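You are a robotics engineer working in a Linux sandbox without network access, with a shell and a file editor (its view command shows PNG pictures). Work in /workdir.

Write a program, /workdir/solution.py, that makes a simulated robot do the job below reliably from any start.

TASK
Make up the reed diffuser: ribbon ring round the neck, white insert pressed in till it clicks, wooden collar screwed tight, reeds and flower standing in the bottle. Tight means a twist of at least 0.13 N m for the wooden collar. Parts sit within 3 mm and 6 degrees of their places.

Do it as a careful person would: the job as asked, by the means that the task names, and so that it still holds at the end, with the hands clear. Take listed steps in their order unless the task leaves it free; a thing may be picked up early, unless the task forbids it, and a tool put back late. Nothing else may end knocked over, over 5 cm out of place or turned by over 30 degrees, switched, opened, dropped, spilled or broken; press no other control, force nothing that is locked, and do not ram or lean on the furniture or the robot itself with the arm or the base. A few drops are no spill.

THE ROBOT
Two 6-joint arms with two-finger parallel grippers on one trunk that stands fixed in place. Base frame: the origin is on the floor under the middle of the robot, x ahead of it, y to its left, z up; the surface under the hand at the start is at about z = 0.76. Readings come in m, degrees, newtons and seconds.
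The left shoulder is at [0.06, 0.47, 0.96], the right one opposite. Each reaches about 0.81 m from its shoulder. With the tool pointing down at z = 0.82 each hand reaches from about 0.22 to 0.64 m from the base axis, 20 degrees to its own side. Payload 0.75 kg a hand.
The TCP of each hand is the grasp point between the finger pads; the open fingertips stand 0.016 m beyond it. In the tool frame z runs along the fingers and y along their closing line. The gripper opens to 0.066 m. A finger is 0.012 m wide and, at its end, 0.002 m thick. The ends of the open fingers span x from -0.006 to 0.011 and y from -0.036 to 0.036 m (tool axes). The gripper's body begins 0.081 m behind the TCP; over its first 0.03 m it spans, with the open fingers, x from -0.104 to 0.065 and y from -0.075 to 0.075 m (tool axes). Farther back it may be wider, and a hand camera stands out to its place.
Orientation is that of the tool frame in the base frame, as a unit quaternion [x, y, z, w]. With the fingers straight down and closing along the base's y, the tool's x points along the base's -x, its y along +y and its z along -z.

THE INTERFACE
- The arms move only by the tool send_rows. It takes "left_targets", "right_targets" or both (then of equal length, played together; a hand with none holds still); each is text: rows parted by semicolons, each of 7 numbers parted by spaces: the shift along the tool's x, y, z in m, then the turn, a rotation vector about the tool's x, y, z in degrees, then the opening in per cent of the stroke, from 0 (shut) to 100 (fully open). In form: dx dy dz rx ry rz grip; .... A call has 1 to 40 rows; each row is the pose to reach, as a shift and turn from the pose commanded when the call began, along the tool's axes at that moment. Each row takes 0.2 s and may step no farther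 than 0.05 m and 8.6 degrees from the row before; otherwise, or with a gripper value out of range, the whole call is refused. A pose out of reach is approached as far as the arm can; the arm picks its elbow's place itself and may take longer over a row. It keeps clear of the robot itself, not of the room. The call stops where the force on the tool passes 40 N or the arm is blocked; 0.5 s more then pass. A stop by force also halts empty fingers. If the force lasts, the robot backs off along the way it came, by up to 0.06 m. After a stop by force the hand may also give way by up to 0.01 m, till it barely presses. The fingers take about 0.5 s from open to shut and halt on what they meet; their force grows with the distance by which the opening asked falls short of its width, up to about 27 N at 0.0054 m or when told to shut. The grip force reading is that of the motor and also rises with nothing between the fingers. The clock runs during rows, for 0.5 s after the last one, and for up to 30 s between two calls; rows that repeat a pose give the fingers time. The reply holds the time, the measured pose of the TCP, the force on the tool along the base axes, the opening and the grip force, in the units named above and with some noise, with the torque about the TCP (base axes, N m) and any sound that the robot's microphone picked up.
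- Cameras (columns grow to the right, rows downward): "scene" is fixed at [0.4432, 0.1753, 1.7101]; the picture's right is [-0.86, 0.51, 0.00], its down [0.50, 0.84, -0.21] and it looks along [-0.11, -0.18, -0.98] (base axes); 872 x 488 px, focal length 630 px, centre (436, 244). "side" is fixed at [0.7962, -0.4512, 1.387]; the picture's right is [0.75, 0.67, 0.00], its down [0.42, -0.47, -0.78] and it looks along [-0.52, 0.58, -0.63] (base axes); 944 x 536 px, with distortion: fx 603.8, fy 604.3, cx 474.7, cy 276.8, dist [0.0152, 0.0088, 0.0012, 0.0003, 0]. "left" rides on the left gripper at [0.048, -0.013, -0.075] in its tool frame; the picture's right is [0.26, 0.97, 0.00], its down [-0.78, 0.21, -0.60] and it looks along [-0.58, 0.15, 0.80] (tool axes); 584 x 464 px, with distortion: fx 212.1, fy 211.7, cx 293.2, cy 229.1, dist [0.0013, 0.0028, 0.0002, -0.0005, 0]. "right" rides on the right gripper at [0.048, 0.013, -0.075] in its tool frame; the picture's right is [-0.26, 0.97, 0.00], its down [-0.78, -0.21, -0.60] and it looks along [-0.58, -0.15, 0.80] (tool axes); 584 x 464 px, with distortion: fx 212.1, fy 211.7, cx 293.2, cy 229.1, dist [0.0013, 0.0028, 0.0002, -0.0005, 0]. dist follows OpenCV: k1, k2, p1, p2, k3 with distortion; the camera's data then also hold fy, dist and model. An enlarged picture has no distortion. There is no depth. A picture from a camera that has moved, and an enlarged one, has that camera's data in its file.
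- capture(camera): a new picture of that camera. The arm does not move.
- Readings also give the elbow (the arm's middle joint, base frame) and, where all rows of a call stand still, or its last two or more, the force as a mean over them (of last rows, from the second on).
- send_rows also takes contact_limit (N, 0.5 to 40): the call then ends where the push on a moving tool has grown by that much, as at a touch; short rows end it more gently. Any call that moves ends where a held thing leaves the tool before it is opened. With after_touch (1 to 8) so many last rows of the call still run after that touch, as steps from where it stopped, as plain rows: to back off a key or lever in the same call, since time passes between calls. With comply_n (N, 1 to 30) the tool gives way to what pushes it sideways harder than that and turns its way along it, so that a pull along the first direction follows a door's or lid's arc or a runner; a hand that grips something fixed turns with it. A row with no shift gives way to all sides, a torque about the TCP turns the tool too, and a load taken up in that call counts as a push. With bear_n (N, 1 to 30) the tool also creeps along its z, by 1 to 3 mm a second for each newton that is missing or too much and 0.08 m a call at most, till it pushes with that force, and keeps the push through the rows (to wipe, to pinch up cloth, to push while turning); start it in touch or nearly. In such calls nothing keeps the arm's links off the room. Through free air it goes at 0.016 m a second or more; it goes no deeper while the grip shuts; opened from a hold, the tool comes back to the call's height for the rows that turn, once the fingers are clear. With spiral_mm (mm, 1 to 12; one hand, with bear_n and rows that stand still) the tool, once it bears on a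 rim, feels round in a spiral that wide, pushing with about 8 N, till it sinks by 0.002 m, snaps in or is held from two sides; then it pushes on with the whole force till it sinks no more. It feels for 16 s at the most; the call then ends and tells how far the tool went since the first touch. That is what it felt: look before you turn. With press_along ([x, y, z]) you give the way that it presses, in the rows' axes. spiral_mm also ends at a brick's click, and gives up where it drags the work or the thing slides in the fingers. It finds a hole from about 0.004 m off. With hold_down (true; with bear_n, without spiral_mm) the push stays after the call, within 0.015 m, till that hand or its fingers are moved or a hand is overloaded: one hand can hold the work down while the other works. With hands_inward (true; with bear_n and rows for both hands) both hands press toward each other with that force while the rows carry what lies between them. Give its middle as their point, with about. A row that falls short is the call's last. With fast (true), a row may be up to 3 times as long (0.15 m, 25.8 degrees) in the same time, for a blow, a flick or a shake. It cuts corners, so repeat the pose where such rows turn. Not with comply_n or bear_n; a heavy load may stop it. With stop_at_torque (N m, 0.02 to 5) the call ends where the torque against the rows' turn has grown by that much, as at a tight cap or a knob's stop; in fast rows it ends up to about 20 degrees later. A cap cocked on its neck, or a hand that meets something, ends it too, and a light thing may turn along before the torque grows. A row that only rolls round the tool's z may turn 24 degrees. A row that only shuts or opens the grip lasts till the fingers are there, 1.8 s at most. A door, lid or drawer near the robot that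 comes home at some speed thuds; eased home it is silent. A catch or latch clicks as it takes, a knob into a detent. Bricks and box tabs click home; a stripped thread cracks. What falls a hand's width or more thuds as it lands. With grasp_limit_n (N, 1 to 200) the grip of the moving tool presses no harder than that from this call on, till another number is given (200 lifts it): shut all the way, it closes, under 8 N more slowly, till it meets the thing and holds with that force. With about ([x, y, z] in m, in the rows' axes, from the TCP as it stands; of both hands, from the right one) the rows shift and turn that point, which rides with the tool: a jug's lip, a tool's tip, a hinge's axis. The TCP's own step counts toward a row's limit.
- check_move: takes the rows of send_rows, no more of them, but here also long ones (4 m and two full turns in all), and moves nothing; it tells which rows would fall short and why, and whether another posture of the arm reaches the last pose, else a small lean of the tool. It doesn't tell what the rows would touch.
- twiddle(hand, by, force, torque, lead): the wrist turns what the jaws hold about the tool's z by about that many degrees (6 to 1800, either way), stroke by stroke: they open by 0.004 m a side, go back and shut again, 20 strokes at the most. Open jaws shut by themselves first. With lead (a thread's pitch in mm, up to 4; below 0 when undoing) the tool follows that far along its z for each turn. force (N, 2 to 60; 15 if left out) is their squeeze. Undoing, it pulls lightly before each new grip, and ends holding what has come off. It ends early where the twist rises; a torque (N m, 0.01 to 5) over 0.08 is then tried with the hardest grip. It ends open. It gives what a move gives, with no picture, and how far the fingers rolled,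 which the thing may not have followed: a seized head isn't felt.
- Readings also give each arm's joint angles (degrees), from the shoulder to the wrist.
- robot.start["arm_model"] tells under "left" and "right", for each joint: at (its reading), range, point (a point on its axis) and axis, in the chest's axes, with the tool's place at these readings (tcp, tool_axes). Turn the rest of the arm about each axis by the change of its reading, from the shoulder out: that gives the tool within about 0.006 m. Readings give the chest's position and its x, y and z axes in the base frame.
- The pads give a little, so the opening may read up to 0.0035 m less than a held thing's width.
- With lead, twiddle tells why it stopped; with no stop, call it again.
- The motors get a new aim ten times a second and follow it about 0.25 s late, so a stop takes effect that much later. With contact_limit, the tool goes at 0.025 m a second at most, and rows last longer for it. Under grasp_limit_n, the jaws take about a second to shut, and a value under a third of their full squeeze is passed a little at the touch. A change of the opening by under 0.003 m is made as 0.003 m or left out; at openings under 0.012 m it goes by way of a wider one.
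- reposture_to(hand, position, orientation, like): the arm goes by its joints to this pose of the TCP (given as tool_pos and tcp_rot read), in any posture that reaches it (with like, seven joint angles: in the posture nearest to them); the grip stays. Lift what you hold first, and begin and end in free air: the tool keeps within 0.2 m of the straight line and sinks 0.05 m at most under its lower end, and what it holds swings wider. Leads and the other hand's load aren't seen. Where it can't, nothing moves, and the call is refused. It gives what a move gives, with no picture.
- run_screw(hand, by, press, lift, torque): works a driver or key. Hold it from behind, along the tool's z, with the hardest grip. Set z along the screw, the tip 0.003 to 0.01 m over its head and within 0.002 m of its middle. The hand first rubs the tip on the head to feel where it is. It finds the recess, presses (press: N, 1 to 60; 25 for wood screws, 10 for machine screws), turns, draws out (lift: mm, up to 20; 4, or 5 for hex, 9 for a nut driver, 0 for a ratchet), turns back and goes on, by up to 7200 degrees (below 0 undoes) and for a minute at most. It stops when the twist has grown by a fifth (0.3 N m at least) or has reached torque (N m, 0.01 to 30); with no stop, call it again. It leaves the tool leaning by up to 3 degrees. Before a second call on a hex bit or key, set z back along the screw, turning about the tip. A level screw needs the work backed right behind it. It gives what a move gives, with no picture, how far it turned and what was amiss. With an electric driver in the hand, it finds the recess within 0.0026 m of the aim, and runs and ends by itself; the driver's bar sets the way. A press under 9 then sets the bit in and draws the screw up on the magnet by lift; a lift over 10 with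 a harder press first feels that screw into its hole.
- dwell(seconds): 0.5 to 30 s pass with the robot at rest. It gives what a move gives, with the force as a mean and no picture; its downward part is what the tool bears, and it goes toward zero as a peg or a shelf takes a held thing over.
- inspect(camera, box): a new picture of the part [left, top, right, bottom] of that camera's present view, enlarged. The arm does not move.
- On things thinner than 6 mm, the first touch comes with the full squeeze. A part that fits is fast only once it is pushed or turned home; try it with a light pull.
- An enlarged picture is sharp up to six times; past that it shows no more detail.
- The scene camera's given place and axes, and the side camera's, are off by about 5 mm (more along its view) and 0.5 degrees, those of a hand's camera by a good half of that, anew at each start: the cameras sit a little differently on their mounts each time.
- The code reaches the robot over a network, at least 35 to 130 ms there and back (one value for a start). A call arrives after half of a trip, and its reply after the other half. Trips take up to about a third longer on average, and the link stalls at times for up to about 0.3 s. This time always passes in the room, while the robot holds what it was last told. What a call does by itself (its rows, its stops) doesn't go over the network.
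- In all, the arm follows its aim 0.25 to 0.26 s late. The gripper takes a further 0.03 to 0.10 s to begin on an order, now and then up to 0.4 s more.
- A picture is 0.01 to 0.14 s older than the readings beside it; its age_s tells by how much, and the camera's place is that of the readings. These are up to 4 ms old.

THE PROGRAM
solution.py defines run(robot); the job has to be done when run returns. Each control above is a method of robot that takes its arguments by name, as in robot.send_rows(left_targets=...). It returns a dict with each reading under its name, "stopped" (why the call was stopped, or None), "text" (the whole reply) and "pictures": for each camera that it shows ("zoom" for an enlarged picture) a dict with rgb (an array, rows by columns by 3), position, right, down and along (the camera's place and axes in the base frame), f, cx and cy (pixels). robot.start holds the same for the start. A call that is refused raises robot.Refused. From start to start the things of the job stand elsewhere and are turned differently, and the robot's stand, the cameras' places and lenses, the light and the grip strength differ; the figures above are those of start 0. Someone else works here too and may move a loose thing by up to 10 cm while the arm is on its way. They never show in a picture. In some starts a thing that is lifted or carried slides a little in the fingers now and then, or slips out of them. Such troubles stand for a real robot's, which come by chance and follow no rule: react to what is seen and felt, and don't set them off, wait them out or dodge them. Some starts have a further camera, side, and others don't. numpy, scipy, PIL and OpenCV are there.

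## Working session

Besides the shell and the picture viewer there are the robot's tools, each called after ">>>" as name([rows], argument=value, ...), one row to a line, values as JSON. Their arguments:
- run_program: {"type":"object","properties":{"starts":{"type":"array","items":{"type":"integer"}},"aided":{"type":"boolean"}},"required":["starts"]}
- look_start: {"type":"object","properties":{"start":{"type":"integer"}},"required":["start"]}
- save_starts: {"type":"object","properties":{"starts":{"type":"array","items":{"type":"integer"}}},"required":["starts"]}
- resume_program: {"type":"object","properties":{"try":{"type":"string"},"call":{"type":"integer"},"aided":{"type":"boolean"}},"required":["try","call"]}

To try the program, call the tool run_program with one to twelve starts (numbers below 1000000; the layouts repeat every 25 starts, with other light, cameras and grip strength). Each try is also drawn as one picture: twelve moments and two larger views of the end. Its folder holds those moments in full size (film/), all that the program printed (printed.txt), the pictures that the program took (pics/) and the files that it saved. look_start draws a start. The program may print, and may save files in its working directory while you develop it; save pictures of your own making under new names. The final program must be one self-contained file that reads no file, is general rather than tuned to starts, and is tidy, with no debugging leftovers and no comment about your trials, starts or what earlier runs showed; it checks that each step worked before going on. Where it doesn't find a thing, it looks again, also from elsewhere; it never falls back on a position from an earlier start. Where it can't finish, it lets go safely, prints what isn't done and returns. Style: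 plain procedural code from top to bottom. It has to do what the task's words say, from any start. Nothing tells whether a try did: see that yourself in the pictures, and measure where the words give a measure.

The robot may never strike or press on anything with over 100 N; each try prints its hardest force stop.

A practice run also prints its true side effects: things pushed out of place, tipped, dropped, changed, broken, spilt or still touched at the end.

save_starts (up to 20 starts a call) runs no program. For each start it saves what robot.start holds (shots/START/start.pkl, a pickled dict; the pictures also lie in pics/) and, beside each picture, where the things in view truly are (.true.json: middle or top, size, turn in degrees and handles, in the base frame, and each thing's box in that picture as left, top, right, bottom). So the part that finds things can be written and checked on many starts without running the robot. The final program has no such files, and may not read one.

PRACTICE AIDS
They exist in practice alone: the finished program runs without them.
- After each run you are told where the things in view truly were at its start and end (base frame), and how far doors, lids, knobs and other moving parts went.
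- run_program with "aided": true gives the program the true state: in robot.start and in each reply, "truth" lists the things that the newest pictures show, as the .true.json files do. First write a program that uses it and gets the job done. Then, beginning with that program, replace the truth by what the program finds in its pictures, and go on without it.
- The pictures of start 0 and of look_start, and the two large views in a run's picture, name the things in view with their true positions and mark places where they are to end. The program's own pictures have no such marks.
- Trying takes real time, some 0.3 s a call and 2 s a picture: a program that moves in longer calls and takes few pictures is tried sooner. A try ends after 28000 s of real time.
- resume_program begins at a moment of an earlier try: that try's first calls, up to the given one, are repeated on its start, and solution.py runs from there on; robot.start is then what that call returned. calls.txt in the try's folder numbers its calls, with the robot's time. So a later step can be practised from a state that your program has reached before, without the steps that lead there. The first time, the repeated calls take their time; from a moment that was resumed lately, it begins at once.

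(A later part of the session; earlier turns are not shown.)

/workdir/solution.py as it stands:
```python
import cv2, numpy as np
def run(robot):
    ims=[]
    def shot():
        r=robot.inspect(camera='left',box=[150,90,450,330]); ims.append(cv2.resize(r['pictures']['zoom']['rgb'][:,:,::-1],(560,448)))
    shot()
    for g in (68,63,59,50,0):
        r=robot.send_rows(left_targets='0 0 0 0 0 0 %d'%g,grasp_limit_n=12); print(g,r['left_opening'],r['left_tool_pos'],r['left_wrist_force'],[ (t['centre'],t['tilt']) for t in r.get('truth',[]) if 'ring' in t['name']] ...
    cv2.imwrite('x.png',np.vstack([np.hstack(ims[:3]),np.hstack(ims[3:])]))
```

>>> run_program(starts=[67,68,75,76,79,82,83,84,88,89,91], aided=true)

```text
start 67: the program ran to its end; ended at 7 s after 11 calls; force stops 0; side effects: none; picture: runs/081_start67/film.png
truly, at the start (base frame, m): diffuser bottle middle [0.27, 0.05, 0.819], turned 137.0 degrees; ribbon ring middle [0.471, 0.111, 0.764], turned -15.0 degrees; reed middle [0.365, -0.04, 0.859], turned -104.0 degrees; reed middle [0.348, -0.113, 0.859], turned -104.0 degrees; reed middle [0.416, -0.052, 0.859], turned -104.0 degrees; wood flower middle [0.399, -0.288, 0.772], turned 70.0 degrees; neck insert middle [0.394, 0.038, 0.766], turned 73.0 degrees; wooden collar middle [0.447, 0.042, 0.772], turned -177.0 degrees; reed block middle [0.382, -0.082, 0.777], turned -104.0 degrees; 25 dollar hang tag middle [0.288, 0.237, 0.76], turned 177.0 degrees; 35 dollar hang tag middle [0.345, 0.237, 0.76], turned 180.0 degrees; 50 dollar hang tag middle [0.402, 0.237, 0.76], turned -177.0 degrees; fern gift bow middle [0.653, 0.141, 0.986], turned -88.0 degrees; fern gift bag front handle middle [0.671, 0.145, 1.003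], turned -88.0 degrees; fern gift bag back handle middle [0.717, 0.15, 1.009], turned -90.0 degrees; bottle cap middle [0.694, 0.184, 0.914], turned -83.0 degrees
truly, at the end (base frame, m): diffuser bottle middle [0.27, 0.05, 0.819], turned 137.0 degrees; ribbon ring middle [0.471, 0.111, 0.764], turned -15.0 degrees; reed middle [0.365, -0.04, 0.859], turned -104.0 degrees; reed middle [0.348, -0.113, 0.859], turned -104.0 degrees; reed middle [0.416, -0.052, 0.859], turned -104.0 degrees; wood flower middle [0.399, -0.288, 0.772], turned 70.0 degrees; neck insert middle [0.394, 0.038, 0.766], turned 73.0 degrees; wooden collar middle [0.447, 0.042, 0.772], turned -177.0 degrees; reed block middle [0.382, -0.082, 0.777], turned -104.0 degrees; 25 dollar hang tag middle [0.288, 0.237, 0.76], turned 177.0 degrees; 35 dollar hang tag middle [0.345, 0.237, 0.76], turned 180.0 degrees; 50 dollar hang tag middle [0.402, 0.237, 0.76], turned -177.0 degrees; fern gift bow middle [0.653, 0.141, 0.986], turned -88.0 degrees; fern gift bag front handle middle [0.671, 0.145, 1.003], turned -88.0 degrees; fern gift bag back handle middle [0.717, 0.15, 1.009], turned -90.0 degrees; bottle cap middle [0.694, 0.184, 0.914], turned -83.0 degrees
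68 0.0458 [0.3121, 0.1659, 1.0732] [0.7, -0.4, -0.1] [([0.471, 0.111, 0.764], 0)]
63 0.042 [0.3117, 0.1657, 1.0732] [-1.3, 1.5, -0.7] [([0.471, 0.111, 0.764], 0)]
59 0.0388 [0.3119, 0.1658, 1.0732] [0.4, -0.4, -0.7] [([0.471, 0.111, 0.764], 0)]
50 0.0318 [0.3118, 0.1659, 1.0733] [-3.5, 3.3, -3.2] [([0.471, 0.111, 0.764], 0)]
0 0.0 [0.3114, 0.1658, 1.0733] [-1.8, 1.8, -1.3] [([0.471, 0.111, 0.764], 0)]

start 68: the program ran to its end; ended at 8 s after 11 calls; force stops 0; side effects: none; picture: runs/081_start68/film.png
truly, at the start (base frame, m): diffuser bottle middle [0.542, -0.044, 0.819], turned -102.0 degrees; ribbon ring middle [0.462, 0.237, 0.764], turned 162.0 degrees; reed middle [0.349, 0.054, 0.859], turned -93.0 degrees; reed middle [0.345, -0.021, 0.859], turned -93.0 degrees; reed middle [0.4, 0.051, 0.859], turned -93.0 degrees; wood flower middle [0.547, 0.148, 0.772], turned 167.0 degrees; neck insert middle [0.343, -0.093, 0.766], turned 38.0 degrees; wooden collar middle [0.458, 0.151, 0.772], turned 27.0 degrees; reed block middle [0.372, 0.015, 0.777], turned -93.0 degrees; 25 dollar hang tag middle [0.338, 0.387, 0.76], turned 177.0 degrees; 35 dollar hang tag middle [0.395, 0.387, 0.76], turned 180.0 degrees; fern gift bow middle [0.703, 0.291, 0.986], turned -88.0 degrees; 50 dollar hang tag middle [0.452, 0.387, 0.76], turned -177.0 degrees; tape backing middle [0.624, -0.336, 0.76], its own corners [[0.66, -0.316, 0.76], [0.586, -0.32, 0.76], [0.588, -0.356, 0.76], [0.663, -0.352, 0.76]], 100% lying open; fern gift bag front handle middle [0.721, 0.295, 1.003], turned -88.0 degrees
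truly, at the end (base frame, m): diffuser bottle middle [0.542, -0.044, 0.819], turned -102.0 degrees; ribbon ring middle [0.462, 0.237, 0.764], turned 162.0 degrees; reed middle [0.349, 0.054, 0.859], turned -93.0 degrees; reed middle [0.345, -0.021, 0.859], turned -93.0 degrees; reed middle [0.4, 0.051, 0.859], turned -93.0 degrees; wood flower middle [0.547, 0.148, 0.772], turned 167.0 degrees; neck insert middle [0.343, -0.093, 0.766], turned 38.0 degrees; wooden collar middle [0.458, 0.151, 0.772], turned 27.0 degrees; reed block middle [0.372, 0.015, 0.777], turned -93.0 degrees; 25 dollar hang tag middle [0.338, 0.387, 0.76], turned 177.0 degrees; 35 dollar hang tag middle [0.395, 0.387, 0.76], turned 180.0 degrees; fern gift bow middle [0.703, 0.291, 0.986], turned -88.0 degrees; 50 dollar hang tag middle [0.452, 0.387, 0.76], turned -177.0 degrees; tape backing middle [0.624, -0.336, 0.76], its own corners [[0.66, -0.316, 0.76], [0.586, -0.32, 0.76], [0.588, -0.356, 0.76], [0.663, -0.352, 0.76]], 100% lying open; fern gift bag front handle middle [0.721, 0.295, 1.003], turned -88.0 degrees
68 0.045 [0.3311, 0.1234, 1.0534] [2.3, -2.0, 1.2] [([0.462, 0.237, 0.764], 0)]
63 0.042 [0.3312, 0.1225, 1.0532] [1.9, -2.2, 2.5] [([0.462, 0.237, 0.764], 0)]
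59 0.039 [0.331, 0.1228, 1.0533] [-1.0, 2.5, -1.9] [([0.462, 0.237, 0.764], 0)]
50 0.033 [0.3309, 0.1229, 1.0533] [-2.5, 2.1, -2.1] [([0.462, 0.237, 0.764], 0)]
0 0.0 [0.3307, 0.1229, 1.0534] [1.8, -2.3, 2.3] [([0.462, 0.237, 0.764], 0)]

start 75: the program ran to its end; ended at 8 s after 11 calls; force stops 0; side effects: none; picture: runs/081_start75/film.png
truly, at the start (base frame, m): diffuser bottle middle [0.439, 0.083, 0.819], turned -46.0 degrees; ribbon ring middle [0.516, -0.139, 0.764], turned -17.0 degrees; reed middle [0.389, -0.047, 0.859], turned -90.0 degrees; reed middle [0.389, -0.123, 0.859], turned -90.0 degrees; reed middle [0.441, -0.047, 0.859], turned -90.0 degrees; wood flower middle [0.302, -0.114, 0.765], turned 39.0 degrees; neck insert middle [0.497, 0.21, 0.766], turned -7.0 degrees; wooden collar middle [0.338, 0.009, 0.772], turned 29.0 degrees; reed block middle [0.415, -0.085, 0.777], turned -90.0 degrees; 35 dollar hang tag middle [0.395, 0.287, 0.76], turned 180.0 degrees; 50 dollar hang tag middle [0.452, 0.287, 0.76], turned -177.0 degrees; 25 dollar hang tag middle [0.338, 0.287, 0.76], turned 177.0 degrees; fern gift bow middle [0.703, 0.191, 0.986], turned -88.0 degrees; fern gift bag front handle middle [0.721, 0.195, 1.003], turned -88.0 degrees; fern gift bag back handle middle [0.767, 0.2, 1.009], turned -90.0 degrees; bottle cap middle [0.744, 0.234, 0.914], turned -83.0 degrees
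truly, at the end (base frame, m): diffuser bottle middle [0.439, 0.083, 0.819], turned -46.0 degrees; ribbon ring middle [0.516, -0.139, 0.764], turned -17.0 degrees; reed middle [0.389, -0.047, 0.859], turned -90.0 degrees; reed middle [0.389, -0.123, 0.859], turned -90.0 degrees; reed middle [0.441, -0.047, 0.859], turned -90.0 degrees; wood flower middle [0.302, -0.114, 0.765], turned 39.0 degrees; neck insert middle [0.497, 0.21, 0.766], turned -7.0 degrees; wooden collar middle [0.338, 0.009, 0.772], turned 29.0 degrees; reed block middle [0.415, -0.085, 0.777], turned -90.0 degrees; 35 dollar hang tag middle [0.395, 0.287, 0.76], turned 180.0 degrees; 50 dollar hang tag middle [0.452, 0.287, 0.76], turned -177.0 degrees; 25 dollar hang tag middle [0.338, 0.287, 0.76], turned 177.0 degrees; fern gift bow middle [0.703, 0.191, 0.986], turned -88.0 degrees; fern gift bag front handle middle [0.721, 0.195, 1.003], turned -88.0 degrees; fern gift bag back handle middle [0.767, 0.2, 1.009], turned -90.0 degrees; bottle cap middle [0.744, 0.234, 0.914], turned -83.0 degrees
68 0.045 [0.407, 0.2794, 1.0627] [1.4, -0.5, 1.2] [([0.516, -0.139, 0.764], 0)]
63 0.042 [0.407, 0.2794, 1.0627] [0.8, -0.8, -0.2] [([0.516, -0.139, 0.764], 0)]
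59 0.039 [0.407, 0.2794, 1.0628] [-1.8, 1.8, -1.2] [([0.516, -0.139, 0.764], 0)]
50 0.035 [0.407, 0.2794, 1.0628] [2.0, 0.5, 0.9] [([0.516, -0.139, 0.764], 0)]
0 0.0001 [0.407, 0.2794, 1.0628] [-2.0, 0.5, -1.2] [([0.516, -0.139, 0.764], 0)]

start 76: the program ran to its end; ended at 8 s after 11 calls; force stops 0; side effects: none; picture: runs/081_start76/film.png
truly, at the start (base frame, m): diffuser bottle middle [0.372, -0.045, 0.819], turned 15.0 degrees; ribbon ring middle [0.529, -0.132, 0.764], turned 61.0 degrees; reed middle [0.447, 0.021, 0.859], turned -94.0 degrees; reed middle [0.442, -0.054, 0.859], turned -94.0 degrees; reed middle [0.499, 0.017, 0.859], turned -94.0 degrees; wood flower middle [0.514, 0.122, 0.771], turned 81.0 degrees; neck insert middle [0.408, -0.12, 0.766], turned 84.0 degrees; wooden collar middle [0.395, 0.261, 0.772], turned 155.0 degrees; reed block middle [0.471, -0.018, 0.777], turned -94.0 degrees; 25 dollar hang tag middle [0.384, 0.31, 0.76], turned 174.0 degrees; 35 dollar hang tag middle [0.445, 0.337, 0.76], turned 180.0 degrees; 50 dollar hang tag middle [0.502, 0.337, 0.76], turned -177.0 degrees
truly, at the end (base frame, m): diffuser bottle middle [0.372, -0.045, 0.819], turned 15.0 degrees; ribbon ring middle [0.529, -0.132, 0.764], turned 61.0 degrees; reed middle [0.447, 0.021, 0.859], turned -94.0 degrees; reed middle [0.442, -0.054, 0.859], turned -94.0 degrees; reed middle [0.499, 0.017, 0.859], turned -94.0 degrees; wood flower middle [0.514, 0.122, 0.771], turned 81.0 degrees; neck insert middle [0.408, -0.12, 0.766], turned 84.0 degrees; wooden collar middle [0.395, 0.261, 0.772], turned 155.0 degrees; reed block middle [0.471, -0.018, 0.777], turned -94.0 degrees; 25 dollar hang tag middle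 [0.384, 0.31, 0.76], turned 174.0 degrees; 35 dollar hang tag middle [0.445, 0.337, 0.76], turned 180.0 degrees; 50 dollar hang tag middle [0.502, 0.337, 0.76], turned -177.0 degrees
68 0.046 [0.2734, 0.0932, 1.0593] [-3.5, 5.7, -3.2] [([0.529, -0.132, 0.764], 0)]
63 0.0422 [0.2738, 0.0928, 1.0593] [1.2, -1.6, 1.6] [([0.529, -0.132, 0.764], 0)]
59 0.0391 [0.2738, 0.0929, 1.0594] [-1.4, 2.8, -2.3] [([0.529, -0.132, 0.764], 0)]
50 0.0331 [0.2737, 0.093, 1.0594] [-1.7, 2.6, -2.2] [([0.529, -0.132, 0.764], 0)]
0 0.0 [0.2743, 0.0922, 1.0594] [1.0, -1.9, 0.8] [([0.529, -0.132, 0.764], 0)]

start 79: the program ran to its end; ended at 8 s after 11 calls; force stops 0; side effects: none; picture: runs/081_start79/film.png
truly, at the start (base frame, m): diffuser bottle middle [0.489, 0.086, 0.819], turned -109.0 degrees; ribbon ring middle [0.327, 0.234, 0.764], turned 123.0 degrees; reed middle [0.443, -0.045, 0.859], turned -70.0 degrees; reed middle [0.468, -0.116, 0.859], turned -70.0 degrees; reed middle [0.492, -0.028, 0.859], turned -70.0 degrees; wood flower middle [0.346, 0.141, 0.771], turned -101.0 degrees; neck insert middle [0.348, -0.01, 0.766], turned -133.0 degrees; wooden collar middle [0.359, -0.124, 0.772], turned 9.0 degrees; reed block middle [0.48, -0.072, 0.777], turned -70.0 degrees; 35 dollar hang tag middle [0.345, 0.337, 0.76], turned 180.0 degrees; 25 dollar hang tag middle [0.288, 0.337, 0.76], turned 177.0 degrees; 50 dollar hang tag middle [0.402, 0.337, 0.76], turned -177.0 degrees; fern gift bow middle [0.653, 0.241, 0.986], turned -88.0 degrees; fern gift bag front handle middle [0.671, 0.245, 1.003], turned -88.0 degrees; clear cap middle [0.7, 0.209, 0.934], turned -85.0 degrees; packed bath pouf middle [0.646, 0.267, 0.815], turned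 -86.0 degrees
truly, at the end (base frame, m): diffuser bottle middle [0.489, 0.086, 0.819], turned -109.0 degrees; ribbon ring middle [0.327, 0.234, 0.764], turned 123.0 degrees; reed middle [0.443, -0.045, 0.859], turned -70.0 degrees; reed middle [0.468, -0.116, 0.859], turned -70.0 degrees; reed middle [0.492, -0.028, 0.859], turned -70.0 degrees; wood flower middle [0.346, 0.141, 0.771], turned -101.0 degrees; neck insert middle [0.348, -0.01, 0.766], turned -133.0 degrees; wooden collar middle [0.359, -0.124, 0.772], turned 9.0 degrees; reed block middle [0.48, -0.072, 0.777], turned -70.0 degrees; 35 dollar hang tag middle [0.345, 0.337, 0.76], turned 180.0 degrees; 25 dollar hang tag middle [0.288, 0.337, 0.76], turned 177.0 degrees; 50 dollar hang tag middle [0.402, 0.337, 0.76], turned -177.0 degrees; fern gift bow middle [0.653, 0.241, 0.986], turned -88.0 degrees; fern gift bag front handle middle [0.671, 0.245, 1.003], turned -88.0 degrees; clear cap middle [0.7, 0.209, 0.934], turned -85.0 degrees; packed bath pouf middle [0.646, 0.267, 0.815], turned -86.0 degrees
68 0.0448 [0.3197, 0.1509, 1.0105] [0.0, -0.7, -0.2] [([0.327, 0.234, 0.764], 0)]
63 0.0422 [0.3197, 0.1509, 1.0105] [-0.4, -0.8, -0.1] [([0.327, 0.234, 0.764], 0)]
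59 0.0391 [0.3196, 0.151, 1.0105] [-0.2, -0.6, -0.5] [([0.327, 0.234, 0.764], 0)]
50 0.0331 [0.3196, 0.151, 1.0105] [-0.3, 0.7, -0.9] [([0.327, 0.234, 0.764], 0)]
0 0.0004 [0.3196, 0.151, 1.0105] [0.0, 0.2, 0.1] [([0.327, 0.234, 0.764], 0)]

start 82: the program ran to its end; ended at 8 s after 11 calls; force stops 0; side effects: none; picture: runs/081_start82/film.png
truly, at the start (base frame, m): diffuser bottle middle [0.44, -0.081, 0.819], turned -111.0 degrees; ribbon ring middle [0.294, 0.225, 0.765], turned 154.0 degrees; reed middle [0.285, -0.007, 0.859], turned -103.0 degrees; reed middle [0.268, -0.08, 0.859], turned -103.0 degrees; reed middle [0.336, -0.019, 0.859], turned -103.0 degrees; wood flower middle [0.51, -0.207, 0.771], turned -88.0 degrees; neck insert middle [0.274, 0.059, 0.766], turned 124.0 degrees; wooden collar middle [0.381, 0.054, 0.772], turned 3.0 degrees; reed block middle [0.302, -0.05, 0.777], turned -103.0 degrees; fern gift bow middle [0.603, 0.191, 0.986], turned -88.0 degrees; fern gift bag front handle middle [0.621, 0.195, 1.003], turned -88.0 degrees; 50 dollar hang tag middle [0.353, 0.287, 0.76], turned -177.0 degrees; 35 dollar hang tag middle [0.295, 0.287, 0.76], turned 180.0 degrees; clear cap middle [0.65, 0.159, 0.934], turned -86.0 degrees; 25 dollar hang tag middle [0.238, 0.287, 0.76], turned 177.0 degrees; fern gift bag back handle middle [0.667, 0.2, 1.009], turned -90.0 degrees
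truly, at the end (base frame, m): diffuser bottle middle [0.44, -0.081, 0.819], turned -111.0 degrees; ribbon ring middle [0.294, 0.225, 0.765], turned 154.0 degrees; reed middle [0.285, -0.007, 0.859], turned -103.0 degrees; reed middle [0.268, -0.08, 0.859], turned -103.0 degrees; reed middle [0.336, -0.019, 0.859], turned -103.0 degrees; wood flower middle [0.51, -0.207, 0.771], turned -88.0 degrees; neck insert middle [0.274, 0.059, 0.766], turned 124.0 degrees; wooden collar middle [0.381, 0.054, 0.772], turned 3.0 degrees; reed block middle [0.302, -0.05, 0.777], turned -103.0 degrees; fern gift bow middle [0.603, 0.191, 0.986], turned -88.0 degrees; fern gift bag front handle middle [0.621, 0.195, 1.003], turned -88.0 degrees; 50 dollar hang tag middle [0.353, 0.287, 0.76], turned -177.0 degrees; 35 dollar hang tag middle [0.295, 0.287, 0.76], turned 180.0 degrees; clear cap middle [0.65, 0.159, 0.934], turned -86.0 degrees; 25 dollar hang tag middle [0.238, 0.287, 0.76], turned 177.0 degrees; fern gift bag back handle middle [0.667, 0.2, 1.009], turned -90.0 degrees
68 0.045 [0.3383, 0.0975, 1.0093] [0.8, -2.2, 1.0] [([0.294, 0.225, 0.765], 1)]
63 0.042 [0.3383, 0.0975, 1.0093] [1.8, -0.9, 0.7] [([0.294, 0.225, 0.765], 1)]
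59 0.039 [0.3383, 0.0974, 1.0093] [1.3, -0.9, 0.0] [([0.294, 0.225, 0.765], 1)]
50 0.0325 [0.3383, 0.0974, 1.0093] [2.1, -1.0, 0.7] [([0.294, 0.225, 0.765], 1)]
0 0.0008 [0.3383, 0.0974, 1.0093] [0.3, -1.4, 0.8] [([0.294, 0.225, 0.765], 1)]

start 83: the program ran to its end; ended at 8 s after 11 calls; force stops 0; side effects: none; picture: runs/081_start83/film.png
truly, at the start (base frame, m): diffuser bottle middle [0.285, 0.021, 0.819], turned -60.0 degrees; ribbon ring middle [0.331, 0.162, 0.764], turned 166.0 degrees; reed middle [0.297, -0.051, 0.859], turned -90.0 degrees; reed middle [0.298, -0.127, 0.859], turned -90.0 degrees; reed middle [0.349, -0.051, 0.859], turned -90.0 degrees; wood flower middle [0.298, -0.178, 0.772], turned -135.0 degrees; neck insert middle [0.429, -0.13, 0.766], turned 127.0 degrees; wooden collar middle [0.425, 0.057, 0.772], turned -139.0 degrees; fern gift bow middle [0.603, 0.191, 0.986], turned -88.0 degrees; reed block middle [0.323, -0.089, 0.777], turned -90.0 degrees; fern gift bag front handle middle [0.621, 0.195, 1.003], turned -88.0 degrees; clear cap middle [0.65, 0.159, 0.934], turned -86.0 degrees; fern gift bag back handle middle [0.667, 0.2, 1.009], turned -90.0 degrees; 50 dollar hang tag middle [0.353, 0.287, 0.76], turned -177.0 degrees; 35 dollar hang tag middle [0.295, 0.287, 0.76], turned 180.0 degrees; bottle cap middle [0.644, 0.233, 0.914], turned -83.0 degrees
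truly, at the end (base frame, m): diffuser bottle middle [0.285, 0.021, 0.819], turned -60.0 degrees; ribbon ring middle [0.331, 0.162, 0.764], turned 166.0 degrees; reed middle [0.297, -0.051, 0.859], turned -90.0 degrees; reed middle [0.298, -0.127, 0.859], turned -90.0 degrees; reed middle [0.349, -0.051, 0.859], turned -90.0 degrees; wood flower middle [0.298, -0.178, 0.772], turned -135.0 degrees; neck insert middle [0.429, -0.13, 0.766], turned 127.0 degrees; wooden collar middle [0.425, 0.057, 0.772], turned -139.0 degrees; fern gift bow middle [0.603, 0.191, 0.986], turned -88.0 degrees; reed block middle [0.323, -0.089, 0.777], turned -90.0 degrees; fern gift bag front handle middle [0.621, 0.195, 1.003], turned -88.0 degrees; clear cap middle [0.65, 0.159, 0.934], turned -86.0 degrees; fern gift bag back handle middle [0.667, 0.2, 1.009], turned -90.0 degrees; 50 dollar hang tag middle [0.353, 0.287, 0.76], turned -177.0 degrees; 35 dollar hang tag middle [0.295, 0.287, 0.76], turned 180.0 degrees; bottle cap middle [0.644, 0.233, 0.914], turned -83.0 degrees
68 0.046 [0.3432, 0.0818, 1.0298] [2.9, -3.0, 2.1] [([0.331, 0.162, 0.764], 0)]
63 0.042 [0.3431, 0.082, 1.0298] [-1.6, 2.8, -1.9] [([0.331, 0.162, 0.764], 0)]
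59 0.039 [0.3429, 0.0823, 1.0299] [-2.2, 3.1, -1.9] [([0.331, 0.162, 0.764], 0)]
50 0.032 [0.343, 0.0821, 1.0298] [-1.9, 2.9, -1.8] [([0.331, 0.162, 0.764], 0)]
0 0.0008 [0.343, 0.0826, 1.0289] [-0.2, -1.4, 0.9] [([0.331, 0.162, 0.764], 0)]

start 84: the program ran to its end; ended at 7 s after 11 calls; force stops 0; side effects: none; picture: runs/081_start84/film.png
truly, at the start (base frame, m): diffuser bottle middle [0.315, 0.109, 0.819], turned -98.0 degrees; ribbon ring middle [0.247, 0.03, 0.764], turned -141.0 degrees; reed middle [0.335, -0.082, 0.859], turned -71.0 degrees; reed middle [0.36, -0.153, 0.859], turned -71.0 degrees; reed middle [0.385, -0.065, 0.859], turned -71.0 degrees; wood flower middle [0.243, -0.12, 0.772], turned -168.0 degrees; neck insert middle [0.377, 0.06, 0.766], turned -33.0 degrees; wooden collar middle [0.264, 0.185, 0.772], turned -175.0 degrees; reed block middle [0.372, -0.109, 0.777], turned -71.0 degrees; fern gift bow middle [0.603, 0.191, 0.986], turned -88.0 degrees; 35 dollar hang tag middle [0.295, 0.287, 0.76], turned 180.0 degrees; 25 dollar hang tag middle [0.238, 0.287, 0.76], turned 177.0 degrees; 50 dollar hang tag middle [0.352, 0.287, 0.76], turned -177.0 degrees; fern gift bag front handle middle [0.621, 0.195, 1.003], turned -88.0 degrees; fern gift bag back handle middle [0.667, 0.2, 1.009], turned -90.0 degrees; clear cap middle [0.65, 0.159, 0.934], turned -85.0 degrees
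truly, at the end (base frame, m): diffuser bottle middle [0.315, 0.109, 0.819], turned -98.0 degrees; ribbon ring middle [0.247, 0.03, 0.764], turned -141.0 degrees; reed middle [0.335, -0.082, 0.859], turned -71.0 degrees; reed middle [0.36, -0.153, 0.859], turned -71.0 degrees; reed middle [0.385, -0.065, 0.859], turned -71.0 degrees; wood flower middle [0.243, -0.12, 0.772], turned -168.0 degrees; neck insert middle [0.377, 0.06, 0.766], turned -33.0 degrees; wooden collar middle [0.264, 0.185, 0.772], turned -175.0 degrees; reed block middle [0.372, -0.109, 0.777], turned -71.0 degrees; fern gift bow middle [0.603, 0.191, 0.986], turned -88.0 degrees; 35 dollar hang tag middle [0.295, 0.287, 0.76], turned 180.0 degrees; 25 dollar hang tag middle [0.238, 0.287, 0.76], turned 177.0 degrees; 50 dollar hang tag middle [0.352, 0.287, 0.76], turned -177.0 degrees; fern gift bag front handle middle [0.621, 0.195, 1.003], turned -88.0 degrees; fern gift bag back handle middle [0.667, 0.2, 1.009], turned -90.0 degrees; clear cap middle [0.65, 0.159, 0.934], turned -85.0 degrees
68 0.045 [0.2679, 0.1085, 1.07] [-0.7, 1.5, -0.9] [([0.247, 0.03, 0.764], 0)]
63 0.042 [0.2682, 0.1087, 1.0699] [0.7, -1.1, 0.6] [([0.247, 0.03, 0.764], 0)]
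59 0.039 [0.2684, 0.1089, 1.0699] [1.4, -0.7, 1.2] [([0.247, 0.03, 0.764], 0)]
50 0.0331 [0.268, 0.1086, 1.0699] [-1.5, 0.5, -1.1] [([0.247, 0.03, 0.764], 0)]
0 0.0009 [0.2679, 0.1086, 1.0699] [-1.4, 1.0, -1.4] [([0.247, 0.03, 0.764], 0)]

start 88: the program ran to its end; ended at 9 s after 11 calls; force stops 0; side effects: none; picture: runs/081_start88/film.png
truly, at the start (base frame, m): diffuser bottle middle [0.358, 0.054, 0.819], turned -58.0 degrees; ribbon ring middle [0.392, -0.039, 0.764], turned -72.0 degrees; reed middle [0.301, -0.107, 0.859], turned -92.0 degrees; reed middle [0.299, -0.182, 0.859], turned -92.0 degrees; reed middle [0.353, -0.109, 0.859], turned -92.0 degrees; wood flower middle [0.226, -0.176, 0.771], turned 12.0 degrees; neck insert middle [0.41, -0.108, 0.766], turned -151.0 degrees; wooden collar middle [0.256, 0.082, 0.772], turned -116.0 degrees; fern gift bow middle [0.603, 0.141, 0.986], turned -88.0 degrees; fern gift bag front handle middle [0.621, 0.145, 1.003], turned -88.0 degrees; reed block middle [0.326, -0.146, 0.777], turned -92.0 degrees; 50 dollar hang tag middle [0.353, 0.237, 0.76], turned -177.0 degrees; fern gift bag back handle middle [0.667, 0.15, 1.009], turned -90.0 degrees; 35 dollar hang tag middle [0.295, 0.237, 0.76], turned 180.0 degrees; bottle cap middle [0.644, 0.183, 0.914], turned -83.0 degrees; 25 dollar hang tag middle [0.238, 0.237, 0.76], turned 177.0 degrees
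truly, at the end (base frame, m): diffuser bottle middle [0.358, 0.054, 0.819], turned -58.0 degrees; ribbon ring middle [0.392, -0.039, 0.764], turned -72.0 degrees; reed middle [0.301, -0.107, 0.859], turned -92.0 degrees; reed middle [0.299, -0.182, 0.859], turned -92.0 degrees; reed middle [0.353, -0.109, 0.859], turned -92.0 degrees; wood flower middle [0.226, -0.176, 0.771], turned 12.0 degrees; neck insert middle [0.41, -0.108, 0.766], turned -151.0 degrees; wooden collar middle [0.256, 0.082, 0.772], turned -116.0 degrees; fern gift bow middle [0.603, 0.141, 0.986], turned -88.0 degrees; fern gift bag front handle middle [0.621, 0.145, 1.003], turned -88.0 degrees; reed block middle [0.326, -0.146, 0.777], turned -92.0 degrees; 50 dollar hang tag middle [0.353, 0.237, 0.76], turned -177.0 degrees; 35 dollar hang tag middle [0.295, 0.237, 0.76], turned 180.0 degrees; fern gift bag back handle middle [0.667, 0.15, 1.009], turned -90.0 degrees; 25 dollar hang tag middle [0.238, 0.237, 0.76], turned 177.0 degrees; bottle cap middle [0.644, 0.183, 0.914], turned -83.0 degrees
68 0.046 [0.3444, 0.076, 1.036] [-6.7, 9.0, -4.7] [([0.392, -0.039, 0.764], 0)]
63 0.0421 [0.3442, 0.0757, 1.0361] [1.0, -1.0, 1.1] [([0.392, -0.039, 0.764], 0)]
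59 0.039 [0.3444, 0.0754, 1.0343] [-5.4, 5.4, -4.3] [([0.392, -0.039, 0.764], 0)]
50 0.032 [0.3439, 0.0758, 1.0353] [-5.1, 8.1, -4.6] [([0.392, -0.039, 0.764], 0)]
0 0.0 [0.3447, 0.0752, 1.0337] [-3.2, 3.5, -3.9] [([0.392, -0.039, 0.764], 0)]

start 89: the program ran to its end; ended at 8 s after 11 calls; force stops 0; side effects: none; picture: runs/081_start89/film.png
truly, at the start (base frame, m): diffuser bottle middle [0.464, 0.028, 0.819], turned -179.0 degrees; ribbon ring middle [0.473, 0.099, 0.764], turned -121.0 degrees; reed middle [0.36, -0.126, 0.859], turned -93.0 degrees; reed middle [0.356, -0.201, 0.859], turned -93.0 degrees; reed middle [0.412, -0.129, 0.859], turned -93.0 degrees; wood flower middle [0.332, -0.033, 0.771], turned -42.0 degrees; neck insert middle [0.402, 0.109, 0.766], turned 106.0 degrees; wooden collar middle [0.488, -0.085, 0.772], turned 90.0 degrees; reed block middle [0.384, -0.165, 0.777], turned -93.0 degrees; 25 dollar hang tag middle [0.288, 0.237, 0.76], turned 177.0 degrees; 35 dollar hang tag middle [0.345, 0.237, 0.76], turned 180.0 degrees; 50 dollar hang tag middle [0.402, 0.237, 0.76], turned -177.0 degrees; fern gift bow middle [0.653, 0.141, 0.986], turned -88.0 degrees; fern gift bag front handle middle [0.671, 0.145, 1.003], turned -88.0 degrees; fern gift bag back handle middle [0.717, 0.15, 1.009], turned -90.0 degrees; clear cap middle [0.7, 0.109, 0.934], turned -85.0 degrees
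truly, at the end (base frame, m): diffuser bottle middle [0.464, 0.028, 0.819], turned -179.0 degrees; ribbon ring middle [0.473, 0.099, 0.764], turned -121.0 degrees; reed middle [0.36, -0.126, 0.859], turned -93.0 degrees; reed middle [0.356, -0.201, 0.859], turned -93.0 degrees; reed middle [0.412, -0.129, 0.859], turned -93.0 degrees; wood flower middle [0.332, -0.033, 0.771], turned -42.0 degrees; neck insert middle [0.402, 0.109, 0.766], turned 106.0 degrees; wooden collar middle [0.488, -0.085, 0.772], turned 90.0 degrees; reed block middle [0.384, -0.165, 0.777], turned -93.0 degrees; 25 dollar hang tag middle [0.288, 0.237, 0.76], turned 177.0 degrees; 35 dollar hang tag middle [0.345, 0.237, 0.76], turned 180.0 degrees; 50 dollar hang tag middle [0.402, 0.237, 0.76], turned -177.0 degrees; fern gift bow middle [0.653, 0.141, 0.986], turned -88.0 degrees; fern gift bag front handle middle [0.671, 0.145, 1.003], turned -88.0 degrees; fern gift bag back handle middle [0.717, 0.15, 1.009], turned -90.0 degrees; clear cap middle [0.7, 0.109, 0.934], turned -85.0 degrees
68 0.0449 [0.2704, 0.1036, 1.0666] [-0.8, 0.6, -0.5] [([0.473, 0.099, 0.764], 0)]
63 0.0422 [0.2708, 0.1038, 1.0666] [0.9, -1.4, 0.7] [([0.473, 0.099, 0.764], 0)]
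59 0.0391 [0.2702, 0.104, 1.0666] [-2.2, 2.2, -1.2] [([0.473, 0.099, 0.764], 0)]
50 0.033 [0.2705, 0.1034, 1.0666] [1.4, -1.4, 1.2] [([0.473, 0.099, 0.764], 0)]
0 0.0 [0.2702, 0.1038, 1.0666] [-2.7, 5.8, -3.2] [([0.473, 0.099, 0.764], 0)]

start 91: the program ran to its end; ended at 7 s after 11 calls; force stops 0; side effects: none; picture: runs/081_start91/film.png
truly, at the start (base frame, m): diffuser bottle middle [0.321, 0.096, 0.819], turned -15.0 degrees; ribbon ring middle [0.317, 0.227, 0.764], turned 169.0 degrees; reed middle [0.369, 0.013, 0.859], turned -101.0 degrees; reed middle [0.355, -0.06, 0.859], turned -101.0 degrees; reed middle [0.42, 0.003, 0.859], turned -101.0 degrees; wood flower middle [0.446, 0.123, 0.771], turned -153.0 degrees; neck insert middle [0.474, -0.073, 0.766], turned 73.0 degrees; wooden collar middle [0.499, 0.125, 0.772], turned -143.0 degrees; fern gift bow middle [0.703, 0.291, 0.986], turned -88.0 degrees; 35 dollar hang tag middle [0.395, 0.387, 0.76], turned 180.0 degrees; 50 dollar hang tag middle [0.452, 0.387, 0.76], turned -177.0 degrees; 25 dollar hang tag middle [0.338, 0.387, 0.76], turned 177.0 degrees; reed block middle [0.387, -0.028, 0.777], turned -101.0 degrees; fern gift bag front handle middle [0.721, 0.295, 1.003], turned -88.0 degrees; fern gift bag back handle middle [0.767, 0.3, 1.009], turned -90.0 degrees; clear cap middle [0.75, 0.259, 0.934], turned -85.0 degrees
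truly, at the end (base frame, m): diffuser bottle middle [0.321, 0.096, 0.819], turned -15.0 degrees; ribbon ring middle [0.317, 0.227, 0.764], turned 169.0 degrees; reed middle [0.369, 0.013, 0.859], turned -101.0 degrees; reed middle [0.355, -0.06, 0.859], turned -101.0 degrees; reed middle [0.42, 0.003, 0.859], turned -101.0 degrees; wood flower middle [0.446, 0.123, 0.771], turned -153.0 degrees; neck insert middle [0.474, -0.073, 0.766], turned 73.0 degrees; wooden collar middle [0.499, 0.125, 0.772], turned -143.0 degrees; fern gift bow middle [0.703, 0.291, 0.986], turned -88.0 degrees; 35 dollar hang tag middle [0.395, 0.387, 0.76], turned 180.0 degrees; 50 dollar hang tag middle [0.452, 0.387, 0.76], turned -177.0 degrees; 25 dollar hang tag middle [0.338, 0.387, 0.76], turned 177.0 degrees; reed block middle [0.387, -0.028, 0.777], turned -101.0 degrees; fern gift bag front handle middle [0.721, 0.295, 1.003], turned -88.0 degrees; fern gift bag back handle middle [0.767, 0.3, 1.009], turned -90.0 degrees; clear cap middle [0.75, 0.259, 0.934], turned -85.0 degrees
68 0.046 [0.3945, 0.2477, 1.0464] [-2.0, 2.2, -1.4] [([0.317, 0.227, 0.764], 0)]
63 0.042 [0.3945, 0.2477, 1.0464] [-2.0, 1.7, -2.1] [([0.317, 0.227, 0.764], 0)]
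59 0.039 [0.3945, 0.2477, 1.0465] [-2.1, 2.0, -1.9] [([0.317, 0.227, 0.764], 0)]
50 0.0319 [0.3946, 0.2476, 1.0466] [-3.1, 2.8, -2.4] [([0.317, 0.227, 0.764], 0)]
0 0.0008 [0.3946, 0.2476, 1.0467] [1.3, 0.0, 0.2] [([0.317, 0.227, 0.764], 0)]
```

```bash
cat /tmp/bash_jobs.1000/3d56ed3380c9/stdout; cat /tmp/bash_jobs.1000/3d56ed3380c9/stderr | tail; cat /tmp/bash_jobs.1000/3d56ed3380c9/rc; ps aux | grep -E "plansim|build" | head; wc -l /workdir/solution.py
```

```text
9 408s TboL0:2.0 [no hand can bring the ring to the bottle] FAILED the ring
29 515s TboL0:2.0 [no hand can bring the ring to the bottle] FAILED the ring
unused []
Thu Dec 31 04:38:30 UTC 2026
0
agent    17557  0.0  0.0   4320  2672 ?        S    04:47   0:00 grep -E plansim|build
2789 /workdir/solution.py
```

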